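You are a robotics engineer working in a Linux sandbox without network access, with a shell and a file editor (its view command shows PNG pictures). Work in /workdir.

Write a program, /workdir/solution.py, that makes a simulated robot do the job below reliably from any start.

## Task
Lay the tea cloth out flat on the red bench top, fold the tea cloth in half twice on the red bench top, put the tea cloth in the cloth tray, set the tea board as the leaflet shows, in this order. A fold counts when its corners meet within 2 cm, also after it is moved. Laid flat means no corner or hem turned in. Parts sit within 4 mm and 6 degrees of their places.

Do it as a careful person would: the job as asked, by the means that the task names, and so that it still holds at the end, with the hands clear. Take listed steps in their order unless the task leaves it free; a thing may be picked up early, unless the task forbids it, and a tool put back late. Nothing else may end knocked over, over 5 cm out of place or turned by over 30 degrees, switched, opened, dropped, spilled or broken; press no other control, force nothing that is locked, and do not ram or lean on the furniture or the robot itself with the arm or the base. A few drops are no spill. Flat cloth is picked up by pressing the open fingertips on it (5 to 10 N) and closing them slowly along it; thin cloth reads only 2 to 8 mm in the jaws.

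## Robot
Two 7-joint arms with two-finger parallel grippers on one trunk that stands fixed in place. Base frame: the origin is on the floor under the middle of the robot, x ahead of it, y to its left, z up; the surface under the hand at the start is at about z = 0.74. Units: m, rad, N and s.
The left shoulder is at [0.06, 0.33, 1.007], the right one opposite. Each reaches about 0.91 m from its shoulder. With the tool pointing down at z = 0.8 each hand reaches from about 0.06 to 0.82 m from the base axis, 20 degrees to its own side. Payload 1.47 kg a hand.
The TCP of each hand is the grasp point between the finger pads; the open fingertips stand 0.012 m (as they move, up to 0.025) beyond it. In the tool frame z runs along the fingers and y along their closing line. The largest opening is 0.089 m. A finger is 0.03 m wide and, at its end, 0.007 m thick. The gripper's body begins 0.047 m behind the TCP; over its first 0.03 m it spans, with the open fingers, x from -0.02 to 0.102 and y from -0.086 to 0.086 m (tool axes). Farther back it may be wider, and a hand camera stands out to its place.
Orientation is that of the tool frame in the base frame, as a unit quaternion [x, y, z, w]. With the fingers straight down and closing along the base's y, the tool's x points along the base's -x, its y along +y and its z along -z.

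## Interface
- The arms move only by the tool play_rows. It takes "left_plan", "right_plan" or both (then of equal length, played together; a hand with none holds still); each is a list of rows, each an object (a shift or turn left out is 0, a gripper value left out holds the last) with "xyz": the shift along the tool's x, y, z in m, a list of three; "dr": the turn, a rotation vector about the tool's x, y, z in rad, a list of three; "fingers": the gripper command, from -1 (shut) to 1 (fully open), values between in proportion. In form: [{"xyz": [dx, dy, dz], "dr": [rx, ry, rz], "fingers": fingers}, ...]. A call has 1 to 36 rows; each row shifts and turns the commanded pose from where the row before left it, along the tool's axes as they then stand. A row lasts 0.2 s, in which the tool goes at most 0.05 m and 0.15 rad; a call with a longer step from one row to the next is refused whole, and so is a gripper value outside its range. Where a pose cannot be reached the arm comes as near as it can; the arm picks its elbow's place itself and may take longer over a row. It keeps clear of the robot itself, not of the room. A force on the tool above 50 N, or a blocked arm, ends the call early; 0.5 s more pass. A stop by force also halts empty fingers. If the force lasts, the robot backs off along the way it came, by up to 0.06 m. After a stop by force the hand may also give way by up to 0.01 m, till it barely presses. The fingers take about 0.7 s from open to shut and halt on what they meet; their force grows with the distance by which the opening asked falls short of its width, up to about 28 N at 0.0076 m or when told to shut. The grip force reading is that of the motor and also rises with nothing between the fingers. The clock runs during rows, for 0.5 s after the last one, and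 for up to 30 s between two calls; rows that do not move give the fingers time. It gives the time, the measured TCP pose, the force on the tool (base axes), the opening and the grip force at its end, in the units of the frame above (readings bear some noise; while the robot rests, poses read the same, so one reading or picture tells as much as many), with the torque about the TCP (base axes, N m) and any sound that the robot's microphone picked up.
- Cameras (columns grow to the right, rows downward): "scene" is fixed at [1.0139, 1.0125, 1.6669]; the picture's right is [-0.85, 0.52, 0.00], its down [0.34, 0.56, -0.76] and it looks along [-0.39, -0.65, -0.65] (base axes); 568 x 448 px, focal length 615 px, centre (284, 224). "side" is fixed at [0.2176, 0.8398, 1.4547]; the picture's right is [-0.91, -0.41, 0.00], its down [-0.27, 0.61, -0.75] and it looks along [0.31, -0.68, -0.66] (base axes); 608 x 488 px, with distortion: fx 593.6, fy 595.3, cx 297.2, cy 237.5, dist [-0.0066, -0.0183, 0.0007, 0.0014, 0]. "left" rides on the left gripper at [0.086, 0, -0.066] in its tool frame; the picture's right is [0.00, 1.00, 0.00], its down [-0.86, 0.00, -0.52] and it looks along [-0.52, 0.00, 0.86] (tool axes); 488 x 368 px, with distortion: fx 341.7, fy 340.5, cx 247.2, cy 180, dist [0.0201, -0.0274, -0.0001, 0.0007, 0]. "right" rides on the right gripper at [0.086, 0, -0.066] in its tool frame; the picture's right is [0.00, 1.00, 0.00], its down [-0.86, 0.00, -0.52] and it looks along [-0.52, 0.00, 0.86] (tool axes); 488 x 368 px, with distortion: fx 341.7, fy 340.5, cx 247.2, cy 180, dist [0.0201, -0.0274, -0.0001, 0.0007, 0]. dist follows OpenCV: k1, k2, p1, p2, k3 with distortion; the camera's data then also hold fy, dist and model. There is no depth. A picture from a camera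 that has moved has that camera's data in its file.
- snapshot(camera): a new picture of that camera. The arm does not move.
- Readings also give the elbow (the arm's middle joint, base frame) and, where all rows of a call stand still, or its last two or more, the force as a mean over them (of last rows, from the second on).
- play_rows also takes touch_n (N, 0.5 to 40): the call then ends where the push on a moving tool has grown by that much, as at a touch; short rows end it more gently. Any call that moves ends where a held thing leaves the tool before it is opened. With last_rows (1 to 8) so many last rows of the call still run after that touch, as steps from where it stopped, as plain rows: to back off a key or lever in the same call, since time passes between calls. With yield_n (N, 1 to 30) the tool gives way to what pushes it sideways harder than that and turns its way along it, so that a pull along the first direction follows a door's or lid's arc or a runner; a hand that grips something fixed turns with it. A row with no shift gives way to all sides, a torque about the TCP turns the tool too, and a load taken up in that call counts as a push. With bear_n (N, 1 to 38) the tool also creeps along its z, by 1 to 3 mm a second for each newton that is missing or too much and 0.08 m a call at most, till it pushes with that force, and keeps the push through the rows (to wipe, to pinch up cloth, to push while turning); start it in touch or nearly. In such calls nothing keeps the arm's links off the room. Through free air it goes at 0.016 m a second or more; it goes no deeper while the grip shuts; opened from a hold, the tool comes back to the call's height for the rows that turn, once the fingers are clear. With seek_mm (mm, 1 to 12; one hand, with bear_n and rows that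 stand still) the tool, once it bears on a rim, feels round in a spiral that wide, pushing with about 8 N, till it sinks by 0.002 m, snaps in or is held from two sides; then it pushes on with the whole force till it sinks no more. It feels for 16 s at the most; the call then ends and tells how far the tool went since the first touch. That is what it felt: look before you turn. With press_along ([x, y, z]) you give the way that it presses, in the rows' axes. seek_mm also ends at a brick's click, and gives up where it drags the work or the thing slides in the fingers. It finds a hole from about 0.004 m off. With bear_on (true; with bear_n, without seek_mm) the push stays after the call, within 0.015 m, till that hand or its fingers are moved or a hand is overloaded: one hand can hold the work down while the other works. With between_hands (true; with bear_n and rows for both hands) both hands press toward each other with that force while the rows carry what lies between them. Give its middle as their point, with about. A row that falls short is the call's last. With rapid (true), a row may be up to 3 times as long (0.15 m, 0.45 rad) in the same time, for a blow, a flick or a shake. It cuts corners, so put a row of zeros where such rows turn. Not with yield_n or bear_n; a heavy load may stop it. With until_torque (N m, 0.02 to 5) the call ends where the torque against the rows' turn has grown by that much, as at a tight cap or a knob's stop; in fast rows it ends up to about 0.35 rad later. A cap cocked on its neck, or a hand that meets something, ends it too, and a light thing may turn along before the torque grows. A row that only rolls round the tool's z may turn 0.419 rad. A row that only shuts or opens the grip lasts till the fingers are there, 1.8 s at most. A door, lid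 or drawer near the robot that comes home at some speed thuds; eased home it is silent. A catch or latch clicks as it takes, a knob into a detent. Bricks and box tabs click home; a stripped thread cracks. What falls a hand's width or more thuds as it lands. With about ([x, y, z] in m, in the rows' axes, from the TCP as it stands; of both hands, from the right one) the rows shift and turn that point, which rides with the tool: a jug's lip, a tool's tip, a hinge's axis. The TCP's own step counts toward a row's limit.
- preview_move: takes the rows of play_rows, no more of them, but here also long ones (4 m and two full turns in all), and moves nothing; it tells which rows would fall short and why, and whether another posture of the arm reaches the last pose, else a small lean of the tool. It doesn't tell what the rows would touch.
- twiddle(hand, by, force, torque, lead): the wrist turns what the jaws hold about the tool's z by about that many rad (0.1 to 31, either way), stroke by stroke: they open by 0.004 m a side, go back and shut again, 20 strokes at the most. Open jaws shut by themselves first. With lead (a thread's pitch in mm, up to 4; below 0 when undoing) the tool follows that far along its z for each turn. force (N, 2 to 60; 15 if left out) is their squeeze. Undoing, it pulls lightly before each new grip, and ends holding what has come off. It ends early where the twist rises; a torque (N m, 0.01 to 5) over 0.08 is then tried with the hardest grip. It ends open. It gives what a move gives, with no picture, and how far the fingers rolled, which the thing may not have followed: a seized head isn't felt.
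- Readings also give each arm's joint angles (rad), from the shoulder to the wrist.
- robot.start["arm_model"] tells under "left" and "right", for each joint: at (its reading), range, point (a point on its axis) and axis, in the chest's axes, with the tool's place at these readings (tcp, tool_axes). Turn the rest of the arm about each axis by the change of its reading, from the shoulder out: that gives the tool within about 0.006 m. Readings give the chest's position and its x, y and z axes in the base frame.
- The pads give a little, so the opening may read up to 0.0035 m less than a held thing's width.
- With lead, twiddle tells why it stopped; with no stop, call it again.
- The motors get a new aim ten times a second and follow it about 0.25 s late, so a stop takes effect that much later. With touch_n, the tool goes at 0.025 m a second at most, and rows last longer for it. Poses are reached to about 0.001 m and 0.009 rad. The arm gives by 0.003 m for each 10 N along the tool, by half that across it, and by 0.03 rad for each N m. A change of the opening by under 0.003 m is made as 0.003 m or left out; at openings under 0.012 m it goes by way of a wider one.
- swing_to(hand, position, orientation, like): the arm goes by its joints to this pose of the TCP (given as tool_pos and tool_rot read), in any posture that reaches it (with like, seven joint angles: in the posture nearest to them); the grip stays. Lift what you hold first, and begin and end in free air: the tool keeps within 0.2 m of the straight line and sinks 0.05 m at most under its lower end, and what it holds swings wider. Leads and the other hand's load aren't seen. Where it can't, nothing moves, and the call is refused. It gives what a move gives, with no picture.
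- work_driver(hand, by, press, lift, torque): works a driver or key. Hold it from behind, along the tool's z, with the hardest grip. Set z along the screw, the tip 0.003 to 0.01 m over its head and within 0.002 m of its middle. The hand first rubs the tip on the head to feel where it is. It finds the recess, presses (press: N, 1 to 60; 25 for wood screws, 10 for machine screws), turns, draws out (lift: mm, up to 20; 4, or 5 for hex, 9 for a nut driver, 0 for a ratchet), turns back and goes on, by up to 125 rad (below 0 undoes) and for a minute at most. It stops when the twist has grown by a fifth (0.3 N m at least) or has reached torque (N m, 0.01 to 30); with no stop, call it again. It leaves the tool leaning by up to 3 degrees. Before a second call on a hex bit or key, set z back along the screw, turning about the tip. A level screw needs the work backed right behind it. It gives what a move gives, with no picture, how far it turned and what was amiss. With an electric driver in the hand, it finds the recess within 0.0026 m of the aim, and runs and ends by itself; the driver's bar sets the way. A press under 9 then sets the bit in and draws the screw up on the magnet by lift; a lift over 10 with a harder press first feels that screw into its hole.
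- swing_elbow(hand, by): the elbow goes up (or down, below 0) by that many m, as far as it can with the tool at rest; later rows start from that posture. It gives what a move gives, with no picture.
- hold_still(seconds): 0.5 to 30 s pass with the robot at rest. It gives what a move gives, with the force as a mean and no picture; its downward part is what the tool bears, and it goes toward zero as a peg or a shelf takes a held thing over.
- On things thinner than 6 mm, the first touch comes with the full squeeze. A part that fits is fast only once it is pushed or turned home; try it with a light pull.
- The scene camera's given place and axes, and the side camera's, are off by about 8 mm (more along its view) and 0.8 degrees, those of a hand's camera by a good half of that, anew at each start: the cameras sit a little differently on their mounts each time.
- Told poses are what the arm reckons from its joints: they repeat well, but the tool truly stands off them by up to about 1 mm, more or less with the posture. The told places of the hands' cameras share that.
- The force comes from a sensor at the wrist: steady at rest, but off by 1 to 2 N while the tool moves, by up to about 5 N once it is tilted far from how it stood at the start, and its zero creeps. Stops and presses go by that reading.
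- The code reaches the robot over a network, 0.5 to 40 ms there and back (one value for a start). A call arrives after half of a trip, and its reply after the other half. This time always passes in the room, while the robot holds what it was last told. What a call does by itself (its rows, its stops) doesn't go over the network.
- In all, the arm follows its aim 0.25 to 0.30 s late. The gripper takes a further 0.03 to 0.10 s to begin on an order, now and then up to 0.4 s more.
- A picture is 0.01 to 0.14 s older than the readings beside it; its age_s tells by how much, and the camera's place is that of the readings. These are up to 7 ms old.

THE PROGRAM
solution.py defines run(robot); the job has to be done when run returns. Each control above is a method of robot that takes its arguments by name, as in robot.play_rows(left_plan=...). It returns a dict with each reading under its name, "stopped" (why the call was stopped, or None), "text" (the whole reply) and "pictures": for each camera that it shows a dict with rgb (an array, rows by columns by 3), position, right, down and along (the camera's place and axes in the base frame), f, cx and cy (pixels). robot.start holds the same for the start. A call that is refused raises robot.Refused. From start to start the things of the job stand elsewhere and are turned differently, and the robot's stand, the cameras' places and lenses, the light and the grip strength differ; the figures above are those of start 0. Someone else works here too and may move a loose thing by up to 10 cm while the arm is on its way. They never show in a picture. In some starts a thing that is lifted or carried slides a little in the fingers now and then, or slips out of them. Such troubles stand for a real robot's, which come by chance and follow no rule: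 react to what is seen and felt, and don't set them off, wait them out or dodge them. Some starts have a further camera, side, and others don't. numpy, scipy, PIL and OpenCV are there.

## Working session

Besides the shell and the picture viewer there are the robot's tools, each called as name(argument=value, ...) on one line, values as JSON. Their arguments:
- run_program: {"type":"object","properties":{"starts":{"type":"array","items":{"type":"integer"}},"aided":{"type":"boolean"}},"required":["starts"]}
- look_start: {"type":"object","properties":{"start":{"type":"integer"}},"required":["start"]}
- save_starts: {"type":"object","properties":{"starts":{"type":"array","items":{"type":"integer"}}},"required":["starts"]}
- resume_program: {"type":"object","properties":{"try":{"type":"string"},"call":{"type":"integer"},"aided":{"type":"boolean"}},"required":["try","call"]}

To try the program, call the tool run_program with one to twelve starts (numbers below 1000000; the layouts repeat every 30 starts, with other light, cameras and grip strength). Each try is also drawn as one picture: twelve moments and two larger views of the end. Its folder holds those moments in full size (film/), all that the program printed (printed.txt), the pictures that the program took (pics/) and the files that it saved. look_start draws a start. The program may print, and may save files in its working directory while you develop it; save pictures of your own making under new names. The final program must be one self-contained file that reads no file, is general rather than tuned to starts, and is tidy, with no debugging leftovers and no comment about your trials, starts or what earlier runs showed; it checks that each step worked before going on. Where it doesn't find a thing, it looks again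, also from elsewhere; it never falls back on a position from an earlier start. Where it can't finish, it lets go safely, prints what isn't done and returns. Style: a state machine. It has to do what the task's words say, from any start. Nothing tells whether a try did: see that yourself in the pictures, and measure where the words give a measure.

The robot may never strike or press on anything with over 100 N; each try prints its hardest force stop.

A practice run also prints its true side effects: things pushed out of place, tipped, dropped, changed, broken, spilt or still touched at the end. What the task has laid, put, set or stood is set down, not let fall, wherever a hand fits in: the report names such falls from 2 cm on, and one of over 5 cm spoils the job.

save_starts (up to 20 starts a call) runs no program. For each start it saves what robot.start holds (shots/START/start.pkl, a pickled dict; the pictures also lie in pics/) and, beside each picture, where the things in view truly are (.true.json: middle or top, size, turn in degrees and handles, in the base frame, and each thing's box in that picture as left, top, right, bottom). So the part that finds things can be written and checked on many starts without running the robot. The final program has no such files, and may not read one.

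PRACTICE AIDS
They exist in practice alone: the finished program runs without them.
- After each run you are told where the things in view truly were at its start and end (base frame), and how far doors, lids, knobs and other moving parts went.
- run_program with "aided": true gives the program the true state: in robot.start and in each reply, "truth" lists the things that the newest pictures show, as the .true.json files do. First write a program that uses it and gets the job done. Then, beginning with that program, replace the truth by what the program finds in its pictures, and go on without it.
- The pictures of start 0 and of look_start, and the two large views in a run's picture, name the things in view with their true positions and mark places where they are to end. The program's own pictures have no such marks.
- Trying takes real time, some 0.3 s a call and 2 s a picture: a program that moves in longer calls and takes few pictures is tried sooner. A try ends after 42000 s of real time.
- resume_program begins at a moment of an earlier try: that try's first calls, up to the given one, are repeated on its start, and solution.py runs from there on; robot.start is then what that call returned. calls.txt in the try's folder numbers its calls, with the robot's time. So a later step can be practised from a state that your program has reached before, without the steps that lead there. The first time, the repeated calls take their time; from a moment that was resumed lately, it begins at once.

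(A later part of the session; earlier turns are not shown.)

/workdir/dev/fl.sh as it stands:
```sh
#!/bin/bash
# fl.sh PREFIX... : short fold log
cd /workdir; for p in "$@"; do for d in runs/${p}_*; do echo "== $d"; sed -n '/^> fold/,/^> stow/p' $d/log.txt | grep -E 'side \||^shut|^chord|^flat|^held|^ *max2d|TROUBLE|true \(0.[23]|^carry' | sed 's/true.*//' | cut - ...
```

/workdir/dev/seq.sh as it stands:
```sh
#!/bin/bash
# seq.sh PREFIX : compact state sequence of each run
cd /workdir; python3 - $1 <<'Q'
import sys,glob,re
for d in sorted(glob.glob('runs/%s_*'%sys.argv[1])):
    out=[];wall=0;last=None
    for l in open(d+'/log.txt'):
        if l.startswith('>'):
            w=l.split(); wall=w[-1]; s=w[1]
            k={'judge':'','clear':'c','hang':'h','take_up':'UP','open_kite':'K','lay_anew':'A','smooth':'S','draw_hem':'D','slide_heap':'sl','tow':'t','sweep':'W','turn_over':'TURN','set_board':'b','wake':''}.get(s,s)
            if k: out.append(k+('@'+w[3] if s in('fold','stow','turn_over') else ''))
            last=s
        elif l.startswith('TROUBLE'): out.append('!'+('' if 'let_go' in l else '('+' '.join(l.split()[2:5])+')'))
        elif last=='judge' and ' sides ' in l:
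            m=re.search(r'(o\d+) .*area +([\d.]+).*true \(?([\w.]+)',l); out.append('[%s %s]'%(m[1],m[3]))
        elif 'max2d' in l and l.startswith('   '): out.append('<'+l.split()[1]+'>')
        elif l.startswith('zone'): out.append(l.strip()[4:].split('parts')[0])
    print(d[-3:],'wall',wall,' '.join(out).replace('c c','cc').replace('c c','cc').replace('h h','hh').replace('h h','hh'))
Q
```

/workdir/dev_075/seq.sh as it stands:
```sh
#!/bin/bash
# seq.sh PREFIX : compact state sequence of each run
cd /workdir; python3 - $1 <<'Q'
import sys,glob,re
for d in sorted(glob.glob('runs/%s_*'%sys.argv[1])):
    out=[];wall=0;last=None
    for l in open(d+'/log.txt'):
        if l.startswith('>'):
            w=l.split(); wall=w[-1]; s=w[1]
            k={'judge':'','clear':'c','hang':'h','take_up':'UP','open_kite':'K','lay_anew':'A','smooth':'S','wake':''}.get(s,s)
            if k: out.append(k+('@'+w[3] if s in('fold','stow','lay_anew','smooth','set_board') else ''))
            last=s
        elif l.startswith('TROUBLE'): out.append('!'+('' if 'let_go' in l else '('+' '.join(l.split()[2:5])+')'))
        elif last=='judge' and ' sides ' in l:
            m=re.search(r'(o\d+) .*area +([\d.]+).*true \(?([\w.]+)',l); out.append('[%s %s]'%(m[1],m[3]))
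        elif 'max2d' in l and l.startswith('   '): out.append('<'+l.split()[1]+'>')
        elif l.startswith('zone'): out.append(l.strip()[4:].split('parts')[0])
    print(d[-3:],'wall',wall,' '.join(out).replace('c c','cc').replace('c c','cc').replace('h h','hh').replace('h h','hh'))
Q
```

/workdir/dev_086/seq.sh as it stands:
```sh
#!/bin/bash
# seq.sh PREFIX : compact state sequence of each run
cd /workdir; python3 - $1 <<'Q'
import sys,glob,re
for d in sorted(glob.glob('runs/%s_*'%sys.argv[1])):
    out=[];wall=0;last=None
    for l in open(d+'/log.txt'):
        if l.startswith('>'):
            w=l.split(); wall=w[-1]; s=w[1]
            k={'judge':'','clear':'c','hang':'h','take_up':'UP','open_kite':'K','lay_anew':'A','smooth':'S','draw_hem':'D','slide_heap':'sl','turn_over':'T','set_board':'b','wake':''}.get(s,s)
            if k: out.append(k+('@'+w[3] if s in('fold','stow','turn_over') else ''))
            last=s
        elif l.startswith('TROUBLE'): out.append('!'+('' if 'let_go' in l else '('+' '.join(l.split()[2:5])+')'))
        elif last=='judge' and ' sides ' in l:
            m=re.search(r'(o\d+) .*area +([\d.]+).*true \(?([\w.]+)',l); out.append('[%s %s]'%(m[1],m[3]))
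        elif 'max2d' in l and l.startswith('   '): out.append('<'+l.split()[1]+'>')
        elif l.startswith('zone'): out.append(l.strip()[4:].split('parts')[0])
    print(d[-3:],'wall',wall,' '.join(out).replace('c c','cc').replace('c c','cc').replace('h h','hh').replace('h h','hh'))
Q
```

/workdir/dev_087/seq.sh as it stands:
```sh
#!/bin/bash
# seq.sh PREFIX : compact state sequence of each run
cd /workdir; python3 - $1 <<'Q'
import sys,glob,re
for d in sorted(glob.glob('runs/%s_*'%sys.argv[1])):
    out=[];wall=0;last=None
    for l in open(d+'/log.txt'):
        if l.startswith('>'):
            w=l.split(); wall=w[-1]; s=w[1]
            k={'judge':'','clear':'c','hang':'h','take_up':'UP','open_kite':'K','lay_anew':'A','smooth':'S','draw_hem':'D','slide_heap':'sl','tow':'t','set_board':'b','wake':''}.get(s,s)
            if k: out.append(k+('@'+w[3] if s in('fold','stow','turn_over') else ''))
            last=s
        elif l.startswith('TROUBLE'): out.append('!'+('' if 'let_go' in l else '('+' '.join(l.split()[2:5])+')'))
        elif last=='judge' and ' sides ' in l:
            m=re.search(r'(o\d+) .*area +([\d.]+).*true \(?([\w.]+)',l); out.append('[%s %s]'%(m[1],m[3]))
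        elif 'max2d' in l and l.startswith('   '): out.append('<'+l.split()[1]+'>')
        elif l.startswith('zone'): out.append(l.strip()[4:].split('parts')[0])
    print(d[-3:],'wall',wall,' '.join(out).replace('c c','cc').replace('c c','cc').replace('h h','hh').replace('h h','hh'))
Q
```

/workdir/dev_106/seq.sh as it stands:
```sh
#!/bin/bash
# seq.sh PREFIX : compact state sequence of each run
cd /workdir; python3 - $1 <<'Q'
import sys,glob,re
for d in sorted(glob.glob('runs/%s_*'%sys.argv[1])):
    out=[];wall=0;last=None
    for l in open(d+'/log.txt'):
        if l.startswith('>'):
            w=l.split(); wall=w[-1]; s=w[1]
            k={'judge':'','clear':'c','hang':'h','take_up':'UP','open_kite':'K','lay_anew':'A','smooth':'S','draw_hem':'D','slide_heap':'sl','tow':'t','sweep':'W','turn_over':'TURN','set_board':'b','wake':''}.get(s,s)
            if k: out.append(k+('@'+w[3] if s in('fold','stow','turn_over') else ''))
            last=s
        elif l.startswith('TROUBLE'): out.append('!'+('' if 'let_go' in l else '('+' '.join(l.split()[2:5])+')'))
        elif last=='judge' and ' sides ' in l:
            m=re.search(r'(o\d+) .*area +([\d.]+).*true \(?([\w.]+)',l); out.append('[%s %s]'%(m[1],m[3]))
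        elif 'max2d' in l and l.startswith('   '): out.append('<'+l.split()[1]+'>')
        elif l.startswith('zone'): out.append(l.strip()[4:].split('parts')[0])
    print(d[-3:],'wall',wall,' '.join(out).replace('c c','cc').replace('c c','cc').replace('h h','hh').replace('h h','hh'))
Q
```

run_program(starts=[330,332,333,334,336,338,339,340,342,343,344,345], aided=true)

```text
start 330: the program ran to its end; ended at 1040 s after 490 calls; force stops 0; side effects: none; picture: runs/107_start330/film.png
truly, at the start (base frame, m): tea cloth middle [0.613, 0.03, 0.757], its own corners [[0.593, 0.125, 0.745], [0.565, 0.027, 0.741], [0.568, -0.066, 0.741], [0.719, 0.053, 0.741]], 29% lying open; red bench top top [0.725, 0.03, 0.74], turned -90.0 degrees; tray top [0.667, 0.33, 0.745], turned -78.0 degrees; tea board middle [0.428, 0.399, 0.751], turned -85.0 degrees; brewing pot middle [0.789, -0.32, 0.771], turned -50.0 degrees; leaf caddy middle [0.468, -0.125, 0.772], turned -96.0 degrees; tasting cup middle [0.495, -0.243, 0.759], turned -28.0 degrees; tasting cup middle [0.338, -0.113, 0.759], turned 161.0 degrees; tasting cup middle [0.583, -0.18, 0.759], turned -25.0 degrees; tasting cup middle [0.595, -0.495, 0.759], turned -45.0 degrees; tea strainer middle [0.736, -0.121, 0.762], turned 23.0 degrees; pot lid middle [0.415, -0.363, 0.755], turned -73.0 degrees; cloth tray middle [0.667, 0.33, 0.749], turned -78.0 degrees
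truly, at the end (base frame, m): tea cloth middle [0.604, -0.033, 0.742], its own corners [[0.696, 0.108, 0.741], [0.464, 0.119, 0.741], [0.459, -0.174, 0.741], [0.697, -0.185, 0.741]], 87% lying open; red bench top top [0.725, 0.03, 0.74], turned -90.0 degrees; tray top [0.667, 0.33, 0.745], turned -78.0 degrees; tea board middle [0.428, 0.399, 0.751], turned -85.0 degrees; brewing pot middle [0.789, -0.32, 0.771], turned -50.0 degrees; leaf caddy middle [0.659, 0.54, 0.772], turned -28.0 degrees; tasting cup middle [0.521, -0.38, 0.759], turned -45.0 degrees; tasting cup middle [0.559, 0.52, 0.759], turned -123.0 degrees; tasting cup middle [0.601, -0.341, 0.759], turned -41.0 degrees; tasting cup middle [0.595, -0.495, 0.759], turned -45.0 degrees; tea strainer middle [0.681, -0.279, 0.762], turned -22.0 degrees; pot lid middle [0.415, -0.363, 0.755], turned -73.0 degrees
lay_anew: the pinch holds no cloth

start 332: the program ran to its end; ended at 836 s after 412 calls; force stops 0; side effects: none; picture: runs/107_start332/film.png
truly, at the start (base frame, m): tea cloth middle [0.424, 0.334, 0.759], its own corners [[0.407, 0.413, 0.743], [0.387, 0.328, 0.741], [0.393, 0.232, 0.741], [0.518, 0.34, 0.741]], 22% lying open; red bench top top [0.575, 0.28, 0.74], turned -90.0 degrees; tray top [0.554, 0.641, 0.745], turned -116.0 degrees; tea board middle [0.299, 0.61, 0.751], turned -94.0 degrees; brewing pot middle [0.317, 0.136, 0.771], turned -165.0 degrees; leaf caddy middle [0.346, -0.098, 0.772], turned -159.0 degrees; tasting cup middle [0.232, 0.026, 0.759], turned -165.0 degrees; tasting cup middle [0.417, 0.095, 0.759], turned 100.0 degrees; tasting cup middle [0.251, -0.13, 0.759], turned 33.0 degrees; tasting cup middle [0.302, 0.021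, 0.759], turned -10.0 degrees; tea strainer middle [0.578, -0.057, 0.762], turned 58.0 degrees; pot lid middle [0.278, 0.4, 0.755], turned -163.0 degrees; cloth tray middle [0.554, 0.641, 0.749], turned -116.0 degrees
truly, at the end (base frame, m): tea cloth middle [0.543, 0.651, 0.75], its own corners [[0.448, 0.616, 0.746], [0.45, 0.616, 0.748], [0.448, 0.622, 0.748], [0.459, 0.621, 0.751]], 25% lying open; red bench top top [0.575, 0.28, 0.74], turned -90.0 degrees; tray top [0.556, 0.644, 0.745], turned -116.0 degrees; tea board middle [0.299, 0.61, 0.751], turned -94.0 degrees; brewing pot middle [0.241, 0.12, 0.771], turned -178.0 degrees; leaf caddy middle [0.24, -0.219, 0.772], turned -175.0 degrees; tasting cup middle [0.221, 0.031, 0.759], turned -172.0 degrees; tasting cup middle [0.28, 0.28, 0.759], turned 120.0 degrees; tasting cup middle [0.251, -0.13, 0.759], turned 33.0 degrees; tasting cup middle [0.24, 0.2, 0.759], turned 48.0 degrees; tea strainer middle [0.3, -0.3, 0.762], turned 26.0 degrees; pot lid middle [0.278, 0.4, 0.755], turned -163.0 degrees; cloth tray middle [0.556, 0.644, 0.749], turned -116.0 degrees

start 333: the program ran to its end; ended at 1009 s after 502 calls; force stops 0; side effects: none; picture: runs/107_start333/film.png
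truly, at the start (base frame, m): tea cloth middle [0.581, 0.277, 0.766], its own corners [[0.568, 0.375, 0.744], [0.535, 0.293, 0.751], [0.517, 0.187, 0.741], [0.652, 0.271, 0.741]], 21% lying open; red bench top top [0.675, 0.28, 0.74], turned -90.0 degrees; tray top [0.723, 0.614, 0.745], turned -78.0 degrees; tea board middle [0.407, 0.604, 0.751], turned -90.0 degrees; brewing pot middle [0.487, 0.114, 0.771], turned -87.0 degrees; leaf caddy middle [0.696, -0.099, 0.772], turned -10.0 degrees; tasting cup middle [0.35, -0.161, 0.759], turned -19.0 degrees; tasting cup middle [0.388, -0.045, 0.759], turned 15.0 degrees; tasting cup middle [0.557, -0.007, 0.759], turned 154.0 degrees; tasting cup middle [0.513, -0.114, 0.759], turned -148.0 degrees; tea strainer middle [0.603, -0.194, 0.762], turned 83.0 degrees; pot lid middle [0.392, 0.145, 0.755], turned -109.0 degrees; cloth tray middle [0.723, 0.614, 0.749], turned -78.0 degrees
truly, at the end (base frame, m): tea cloth middle [0.533, -0.129, 0.745], its own corners [[0.392, -0.265, 0.742], [0.647, -0.264, 0.742], [0.591, -0.044, 0.741], [0.447, -0.01, 0.741]], 80% lying open; red bench top top [0.675, 0.28, 0.74], turned -90.0 degrees; tray top [0.723, 0.614, 0.745], turned -78.0 degrees; tea board middle [0.407, 0.604, 0.751], turned -90.0 degrees; brewing pot middle [0.36, 0.279, 0.771], turned -70.0 degrees; leaf caddy middle [0.717, -0.121, 0.772], turned -13.0 degrees; tasting cup middle [0.716, -0.32, 0.759], turned -48.0 degrees; tasting cup middle [0.441, 0.774, 0.759], turned 113.0 degrees; tasting cup middle [0.38, 0.379, 0.759], turned -165.0 degrees; tasting cup middle [0.541, 0.78, 0.759], turned -62.0 degrees; tea strainer middle [0.718, -0.221, 0.762], turned 79.0 degrees; pot lid middle [0.361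, 0.18, 0.755], turned -106.0 degrees
clear: the left hand fell short
letting go: the left hand fell short

start 334: the program ran to its end; ended at 824 s after 435 calls; force stops 0; side effects: none; picture: runs/107_start334/film.png
truly, at the start (base frame, m): tea cloth middle [0.512, -0.081, 0.756], its own corners [[0.51, 0.021, 0.741], [0.454, -0.047, 0.744], [0.437, -0.14, 0.741], [0.605, -0.126, 0.741]], 27% lying open; red bench top top [0.625, -0.07, 0.74], turned -90.0 degrees; tray top [0.699, 0.259, 0.745], turned -92.0 degrees; tea board middle [0.334, 0.207, 0.751], turned 79.0 degrees; brewing pot middle [0.441, -0.252, 0.771], turned -2.0 degrees; leaf caddy middle [0.265, -0.307, 0.772], turned -83.0 degrees; tasting cup middle [0.608, -0.369, 0.759], turned 133.0 degrees; tasting cup middle [0.276, -0.528, 0.759], turned 102.0 degrees; tasting cup middle [0.648, -0.234, 0.759], turned 61.0 degrees; tasting cup middle [0.465, -0.417, 0.759], turned -126.0 degrees; tea strainer middle [0.348, -0.268, 0.762], turned -31.0 degrees; pot lid middle [0.578, -0.532, 0.755], turned 126.0 degrees
truly, at the end (base frame, m): tea cloth middle [0.701, 0.262, 0.75], its own corners [[0.617, 0.217, 0.756], [0.622, 0.206, 0.746], [0.618, 0.206, 0.748], [0.618, 0.21, 0.757]], 26% lying open; red bench top top [0.625, -0.07, 0.74], turned -90.0 degrees; tray top [0.7, 0.266, 0.745], turned -92.0 degrees; tea board middle [0.334, 0.207, 0.751], turned 79.0 degrees; brewing pot middle [0.481, 0.36, 0.771], turned 59.0 degrees; leaf caddy middle [0.48, 0.161, 0.772], turned 1.0 degrees; tasting cup middle [0.601, -0.419, 0.759], turned 129.0 degrees; tasting cup middle [0.276, -0.528, 0.759], turned 102.0 degrees; tasting cup middle [0.683, -0.46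, 0.759], turned 37.0 degrees; tasting cup middle [0.462, -0.5, 0.759], turned -135.0 degrees; tea strainer middle [0.48, 0.24, 0.762], turned -23.0 degrees; pot lid middle [0.578, -0.532, 0.755], turned 126.0 degrees
clear: a move was stopped: stopped in row 20 (left hand): the held thing left the tool; the commanded pose is now the measured one

start 336: the program ran to its end; ended at 1097 s after 555 calls; force stops 0; side effects: none; picture: runs/107_start336/film.png
truly, at the start (base frame, m): tea cloth middle [0.676, 0.258, 0.758], its own corners [[0.63, 0.337, 0.748], [0.624, 0.245, 0.741], [0.65, 0.155, 0.741], [0.764, 0.299, 0.741]], 26% lying open; red bench top top [0.775, 0.23, 0.74], turned -90.0 degrees; tray top [0.775, 0.59, 0.745], turned -93.0 degrees; tea board middle [0.491, 0.565, 0.751], turned -93.0 degrees; brewing pot middle [0.536, 0.004, 0.771], turned -94.0 degrees; leaf caddy middle [0.66, -0.177, 0.772], turned -104.0 degrees; tasting cup middle [0.456, 0.228, 0.759], turned 170.0 degrees; tasting cup middle [0.505, 0.102, 0.759], turned 127.0 degrees; tasting cup middle [0.448, -0.082, 0.759], turned -120.0 degrees; tasting cup middle [0.713, 0.022, 0.759], turned 70.0 degrees; tea strainer middle [0.531, -0.151, 0.762], turned 78.0 degrees; pot lid middle [0.487, 0.324, 0.755], turned 27.0 degrees; cloth tray middle [0.775, 0.59, 0.749], turned -93.0 degrees
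truly, at the end (base frame, m): tea cloth middle [0.599, 0.013, 0.746], its own corners [[0.435, -0.089, 0.741], [0.723, -0.12, 0.742], [0.686, 0.04, 0.768], [0.488, 0.092, 0.757]], 65% lying open; red bench top top [0.775, 0.23, 0.74], turned -90.0 degrees; tray top [0.777, 0.596, 0.745], turned -95.0 degrees; tea board middle [0.491, 0.565, 0.751], turned -93.0 degrees; brewing pot middle [0.459, 0.781, 0.771], turned -11.0 degrees; leaf caddy middle [0.64, -0.34, 0.772], turned -120.0 degrees; tasting cup middle [0.44, 0.281, 0.759], turned 175.0 degrees; tasting cup middle [0.559, 0.76, 0.759], turned -165.0 degrees; tasting cup middle [0.439, -0.4, 0.759], turned -162.0 degrees; tasting cup middle [0.719, -0.3, 0.759], turned 43.0 degrees; tea strainer middle [0.539, -0.4, 0.762], turned 48.0 degrees; pot lid middle [0.48, 0.362, 0.755], turned 32.0 degrees

start 338: the program ran to its end; ended at 683 s after 361 calls; force stops 0; side effects: none; picture: runs/107_start338/film.png
truly, at the start (base frame, m): tea cloth middle [0.501, 0.036, 0.759], its own corners [[0.471, 0.122, 0.746], [0.45, 0.027, 0.741], [0.454, -0.044, 0.741], [0.579, 0.053, 0.741]], 21% lying open; red bench top top [0.625, 0.03, 0.74], turned -90.0 degrees; tray top [0.669, 0.295, 0.745], turned -107.0 degrees; tea board middle [0.349, 0.399, 0.751], turned -97.0 degrees; brewing pot middle [0.374, -0.094, 0.771], turned 120.0 degrees; leaf caddy middle [0.332, -0.394, 0.772], turned 180.0 degrees; tasting cup middle [0.463, -0.182, 0.759], turned -103.0 degrees; tasting cup middle [0.66, -0.232, 0.759], turned 76.0 degrees; tasting cup middle [0.59, -0.337, 0.759], turned 146.0 degrees; tasting cup middle [0.279, -0.298, 0.759], turned 82.0 degrees; tea strainer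 middle [0.574, -0.449, 0.762], turned 20.0 degrees; pot lid middle [0.448, -0.303, 0.755], turned -93.0 degrees; cloth tray middle [0.669, 0.295, 0.749], turned -107.0 degrees
truly, at the end (base frame, m): tea cloth middle [0.667, 0.291, 0.75], its own corners [[0.579, 0.242, 0.75], [0.579, 0.247, 0.75], [0.577, 0.259, 0.751], [0.582, 0.239, 0.746]], 26% lying open; red bench top top [0.625, 0.03, 0.74], turned -90.0 degrees; tray top [0.67, 0.298, 0.745], turned -107.0 degrees; tea board middle [0.349, 0.399, 0.751], turned -97.0 degrees; brewing pot middle [0.502, 0.481, 0.771], turned -167.0 degrees; leaf caddy middle [0.332, -0.394, 0.772], turned 180.0 degrees; tasting cup middle [0.482, 0.381, 0.759], turned -44.0 degrees; tasting cup middle [0.66, -0.3, 0.759], turned 46.0 degrees; tasting cup middle [0.6, -0.387, 0.759], turned 150.0 degrees; tasting cup middle [0.279, -0.298, 0.759], turned 82.0 degrees; tea strainer middle [0.574, -0.449, 0.762], turned 20.0 degrees; pot lid middle [0.441, -0.379, 0.755], turned -107.0 degrees

start 339: the program ran to its end; ended at 649 s after 366 calls; force stops 0; side effects: none; picture: runs/107_start339/film.png
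truly, at the start (base frame, m): tea cloth middle [0.506, -0.036, 0.763], its own corners [[0.491, 0.062, 0.741], [0.457, -0.034, 0.751], [0.448, -0.115, 0.741], [0.588, -0.014, 0.743]], 20% lying open; red bench top top [0.725, 0.03, 0.74], turned -90.0 degrees; tray top [0.672, 0.292, 0.745], turned -91.0 degrees; tea board middle [0.442, 0.287, 0.751], turned -98.0 degrees; brewing pot middle [0.67, -0.285, 0.771], turned -132.0 degrees; leaf caddy middle [0.587, -0.145, 0.772], turned -177.0 degrees; tasting cup middle [0.496, -0.534, 0.759], turned 5.0 degrees; tasting cup middle [0.412, -0.312, 0.759], turned 139.0 degrees; tasting cup middle [0.693, -0.416, 0.759], turned -79.0 degrees; tasting cup middle [0.489, -0.395, 0.759], turned -146.0 degrees; tea strainer middle [0.415, -0.159, 0.762], turned -159.0 degrees; pot lid middle [0.408, 0.048, 0.755], turned 124.0 degrees; cloth tray middle [0.672, 0.292, 0.749], turned -91.0 degrees
truly, at the end (base frame, m): tea cloth middle [0.678, 0.294, 0.751], its own corners [[0.59, 0.246, 0.748], [0.592, 0.249, 0.75], [0.591, 0.249, 0.751], [0.595, 0.242, 0.746]], 25% lying open; red bench top top [0.725, 0.03, 0.74], turned -90.0 degrees; tray top [0.674, 0.303, 0.745], turned -91.0 degrees; tea board middle [0.442, 0.287, 0.751], turned -98.0 degrees; brewing pot middle [0.615, -0.341, 0.771], turned -135.0 degrees; leaf caddy middle [0.679, 0.5, 0.772], turned -114.0 degrees; tasting cup middle [0.496, -0.534, 0.759], turned 5.0 degrees; tasting cup middle [0.396, -0.419, 0.759], turned 123.0 degrees; tasting cup middle [0.693, -0.416, 0.759], turned -79.0 degrees; tasting cup middle [0.497, -0.42, 0.759], turned -154.0 degrees; tea strainer middle [0.38, 0.5, 0.762], turned -50.0 degrees; pot lid middle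 [0.48, 0.48, 0.755], turned 171.0 degrees
clear: a move was stopped: stopped in row 6 (left hand): the held thing left the tool; the commanded pose is now the measured one

start 340: the program ran to its end; ended at 927 s after 465 calls; force stops 0; side effects: none; picture: runs/107_start340/film.png
truly, at the start (base frame, m): tea cloth middle [0.414, 0.09, 0.759], its own corners [[0.393, 0.176, 0.748], [0.357, 0.097, 0.75], [0.357, 0.002, 0.741], [0.526, 0.127, 0.741]], 28% lying open; red bench top top [0.625, 0.13, 0.74], turned -90.0 degrees; tray top [0.687, 0.433, 0.745], turned -117.0 degrees; tea board middle [0.349, 0.358, 0.751], turned 84.0 degrees; brewing pot middle [0.559, -0.043, 0.771], turned 21.0 degrees; leaf caddy middle [0.449, -0.247, 0.772], turned 27.0 degrees; tasting cup middle [0.304, -0.073, 0.759], turned -35.0 degrees; tasting cup middle [0.412, -0.327, 0.759], turned -89.0 degrees; tasting cup middle [0.562, -0.313, 0.759], turned 28.0 degrees; tasting cup middle [0.398, -0.127, 0.759], turned -48.0 degrees; tea strainer middle [0.551, -0.151, 0.762], turned -20.0 degrees; pot lid middle [0.399, -0.043, 0.755], turned -143.0 degrees; cloth tray middle [0.687, 0.433, 0.749], turned -117.0 degrees
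truly, at the end (base frame, m): tea cloth middle [0.693, 0.428, 0.749], its own corners [[0.602, 0.387, 0.749], [0.611, 0.382, 0.761], [0.604, 0.385, 0.746], [0.605, 0.387, 0.748]], 26% lying open; red bench top top [0.625, 0.13, 0.74], turned -90.0 degrees; tray top [0.689, 0.438, 0.745], turned -116.0 degrees; tea board middle [0.349, 0.358, 0.751], turned 84.0 degrees; brewing pot middle [0.299, 0.56, 0.771], turned 102.0 degrees; leaf caddy middle [0.439, -0.36, 0.772], turned 7.0 degrees; tasting cup middle [0.5, 0.52, 0.759], turned 48.0 degrees; tasting cup middle [0.3, -0.3, 0.759], turned -96.0 degrees; tasting cup middle [0.562, -0.313, 0.759], turned 28.0 degrees; tasting cup middle [0.34, -0.38, 0.759], turned -89.0 degrees; tea strainer middle [0.659, -0.279, 0.762], turned -35.0 degrees; pot lid middle [0.4, 0.561, 0.755], turned -18.0 degrees

start 342: the program ran to its end; ended at 729 s after 415 calls; force stops 0; side effects: none; picture: runs/107_start342/film.png
truly, at the start (base frame, m): tea cloth middle [0.553, 0.324, 0.758], its own corners [[0.533, 0.417, 0.743], [0.497, 0.333, 0.741], [0.488, 0.249, 0.741], [0.655, 0.351, 0.741]], 28% lying open; red bench top top [0.675, 0.28, 0.74], turned -90.0 degrees; tray top [0.662, 0.624, 0.745], turned -60.0 degrees; tea board middle [0.384, 0.574, 0.751], turned -97.0 degrees; brewing pot middle [0.589, -0.127, 0.771], turned -39.0 degrees; leaf caddy middle [0.372, 0.29, 0.772], turned 89.0 degrees; tasting cup middle [0.545, -0.236, 0.759], turned -100.0 degrees; tasting cup middle [0.432, 0.162, 0.759], turned 61.0 degrees; tasting cup middle [0.473, -0.131, 0.759], turned -133.0 degrees; tasting cup middle [0.335, 0.148, 0.759], turned 1.0 degrees; tea strainer middle [0.596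, 0.093, 0.762], turned -179.0 degrees; pot lid middle [0.495, -0.007, 0.755], turned -23.0 degrees; leaflet middle [0.818, 0.13, 0.873], turned -74.0 degrees
truly, at the end (base frame, m): tea cloth middle [0.656, 0.629, 0.75], its own corners [[0.555, 0.636, 0.75], [0.559, 0.641, 0.75], [0.565, 0.65, 0.757], [0.556, 0.638, 0.746]], 25% lying open; red bench top top [0.675, 0.28, 0.74], turned -90.0 degrees; tray top [0.662, 0.624, 0.745], turned -60.0 degrees; tea board middle [0.384, 0.574, 0.751], turned -97.0 degrees; brewing pot middle [0.677, -0.26, 0.771], turned -54.0 degrees; leaf caddy middle [0.341, 0.3, 0.772], turned 91.0 degrees; tasting cup middle [0.575, -0.261, 0.759], turned -104.0 degrees; tasting cup middle [0.481, 0.76, 0.759], turned 130.0 degrees; tasting cup middle [0.475, -0.359, 0.759], turned -159.0 degrees; tasting cup middle [0.36, 0.38, 0.759], turned 69.0 degrees; tea strainer middle [0.379, 0.78, 0.762], turned -100.0 degrees; pot lid middle [0.576, -0.361, 0.755], turned -62.0 degrees; cloth tray middle [0.662, 0.624, 0.749], turned -60.0 degrees
clear: the grip on the cup is not right

start 343: the program ran to its end; ended at 812 s after 441 calls; force stops 0; side effects: none; picture: runs/107_start343/film.png
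truly, at the start (base frame, m): tea cloth middle [0.564, 0.229, 0.761], its own corners [[0.541, 0.318, 0.745], [0.512, 0.222, 0.741], [0.513, 0.144, 0.741], [0.665, 0.235, 0.741]], 24% lying open; red bench top top [0.675, 0.18, 0.74], turned -90.0 degrees; tray top [0.665, 0.487, 0.745], turned -110.0 degrees; tea board middle [0.383, 0.517, 0.751], turned -97.0 degrees; brewing pot middle [0.597, -0.224, 0.771], turned 108.0 degrees; leaf caddy middle [0.502, -0.236, 0.772], turned 156.0 degrees; tasting cup middle [0.384, -0.251, 0.759], turned 108.0 degrees; tasting cup middle [0.385, 0.134, 0.759], turned 40.0 degrees; tasting cup middle [0.623, -0.047, 0.759], turned 145.0 degrees; tasting cup middle [0.391, -0.031, 0.759], turned -81.0 degrees; tea strainer middle [0.49, -0.115, 0.762], turned 145.0 degrees; pot lid middle [0.386, -0.117, 0.755], turned 97.0 degrees; cloth tray middle [0.665, 0.487, 0.749], turned -110.0 degrees; leaflet middle [0.825, -0.027, 0.873], turned -103.0 degrees
truly, at the end (base frame, m): tea cloth middle [0.668, 0.488, 0.751], its own corners [[0.579, 0.446, 0.748], [0.579, 0.452, 0.748], [0.575, 0.455, 0.749], [0.587, 0.427, 0.746]], 26% lying open; red bench top top [0.675, 0.18, 0.74], turned -90.0 degrees; tray top [0.666, 0.49, 0.745], turned -110.0 degrees; tea board middle [0.383, 0.517, 0.751], turned -97.0 degrees; brewing pot middle [0.582, -0.28, 0.771], turned 80.0 degrees; leaf caddy middle [0.501, -0.34, 0.772], turned 143.0 degrees; tasting cup middle [0.405, -0.341, 0.759], turned 108.0 degrees; tasting cup middle [0.519, 0.68, 0.759], turned 108.0 degrees; tasting cup middle [0.38, 0.32, 0.759], turned -175.0 degrees; tasting cup middle [0.379, 0.72, 0.759], turned 15.0 degrees; tea strainer middle [0.661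, -0.34, 0.762], turned 117.0 degrees; pot lid middle [0.341, -0.4, 0.755], turned 49.0 degrees; cloth tray middle [0.666, 0.49, 0.749], turned -110.0 degrees
clear: the grip on the cup is not right

start 344: the program ran to its end; ended at 1027 s after 531 calls; force stops 0; side effects: none; picture: runs/107_start344/film.png
truly, at the start (base frame, m): tea cloth middle [0.569, 0.057, 0.759], its own corners [[0.524, 0.139, 0.746], [0.523, 0.045, 0.741], [0.541, -0.043, 0.741], [0.64, 0.071, 0.742]], 22% lying open; red bench top top [0.675, 0.08, 0.74], turned -90.0 degrees; tray top [0.577, 0.357, 0.745], turned -85.0 degrees; tea board middle [0.371, 0.356, 0.751], turned -89.0 degrees; brewing pot middle [0.425, -0.395, 0.771], turned 86.0 degrees; leaf caddy middle [0.507, -0.144, 0.772], turned 62.0 degrees; tasting cup middle [0.363, -0.001, 0.759], turned 176.0 degrees; tasting cup middle [0.504, -0.27, 0.759], turned -63.0 degrees; tasting cup middle [0.403, -0.206, 0.759], turned -165.0 degrees; tasting cup middle [0.58, -0.346, 0.759], turned -46.0 degrees; tea strainer middle [0.677, -0.164, 0.762], turned 114.0 degrees; pot lid middle [0.378, -0.302, 0.755], turned 66.0 degrees; cloth tray middle [0.577, 0.357, 0.749], turned -85.0 degrees
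truly, at the end (base frame, m): tea cloth middle [0.554, 0.029, 0.742], its own corners [[0.626, 0.17, 0.741], [0.421, 0.18, 0.743], [0.409, -0.112, 0.741], [0.637, -0.124, 0.742]], 84% lying open; red bench top top [0.675, 0.08, 0.74], turned -90.0 degrees; tray top [0.577, 0.357, 0.745], turned -85.0 degrees; tea board middle [0.371, 0.356, 0.751], turned -89.0 degrees; brewing pot middle [0.425, -0.395, 0.771], turned 86.0 degrees; leaf caddy middle [0.5, 0.561, 0.772], turned 136.0 degrees; tasting cup middle [0.361, 0.561, 0.759], turned -101.0 degrees; tasting cup middle [0.699, -0.361, 0.759], turned -25.0 degrees; tasting cup middle [0.519, -0.42, 0.759], turned 169.0 degrees; tasting cup middle [0.58, -0.346, 0.759], turned -46.0 degrees; tea strainer middle [0.638, -0.281, 0.762], turned 83.0 degrees; pot lid middle [0.34, -0.44, 0.755], turned 39.0 degrees; cloth tray middle [0.577, 0.357, 0.749], turned -85.0 degrees
clear: the grip on the cup is not right
lay_anew: the pinch holds no cloth
lay_anew: the pinch holds no cloth

start 345: the program ran to its end; ended at 876 s after 462 calls; force stops 0; side effects: none; picture: runs/107_start345/film.png
truly, at the start (base frame, m): tea cloth middle [0.482, 0.211, 0.76], its own corners [[0.463, 0.308, 0.743], [0.443, 0.218, 0.741], [0.44, 0.113, 0.741], [0.557, 0.185, 0.741]], 19% lying open; red bench top top [0.575, 0.23, 0.74], turned -90.0 degrees; tray top [0.516, 0.551, 0.745], turned -94.0 degrees; tea board middle [0.288, 0.514, 0.751], turned -85.0 degrees; brewing pot middle [0.24, 0.064, 0.771], turned -74.0 degrees; leaf caddy middle [0.359, -0.163, 0.772], turned 44.0 degrees; tasting cup middle [0.189, 0.148, 0.759], turned -170.0 degrees; tasting cup middle [0.319, 0.001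, 0.759], turned -114.0 degrees; tasting cup middle [0.448, -0.217, 0.759], turned -163.0 degrees; tasting cup middle [0.52, 0.097, 0.759], turned 98.0 degrees; tea strainer middle [0.223, -0.05, 0.762], turned 58.0 degrees; pot lid middle [0.441, -0.048, 0.755], turned 89.0 degrees; cloth tray middle [0.516, 0.551, 0.749], turned -94.0 degrees; leaflet middle [0.716, 0.172, 0.873], turned -85.0 degrees
truly, at the end (base frame, m): tea cloth middle [0.515, 0.54, 0.749], its own corners [[0.436, 0.477, 0.747], [0.439, 0.481, 0.749], [0.441, 0.478, 0.751], [0.439, 0.475, 0.746]], 26% lying open; red bench top top [0.575, 0.23, 0.74], turned -90.0 degrees; tray top [0.516, 0.551, 0.745], turned -94.0 degrees; tea board middle [0.288, 0.514, 0.751], turned -85.0 degrees; brewing pot middle [0.239, 0.718, 0.771], turned -11.0 degrees; leaf caddy middle [0.239, -0.26, 0.772], turned 29.0 degrees; tasting cup middle [0.281, 0.324, 0.759], turned 178.0 degrees; tasting cup middle [0.525, -0.26, 0.759], turned -162.0 degrees; tasting cup middle [0.443, -0.34, 0.759], turned -177.0 degrees; tasting cup middle [0.719, 0.479, 0.759], turned 172.0 degrees; tea strainer middle [0.345, -0.34, 0.762], turned -2.0 degrees; pot lid middle [0.666, -0.179, 0.755], turned 69.0 degrees; cloth tray middle [0.516, 0.551, 0.749], turned -94.0 degrees
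clear: the grip on the cup is not right
```

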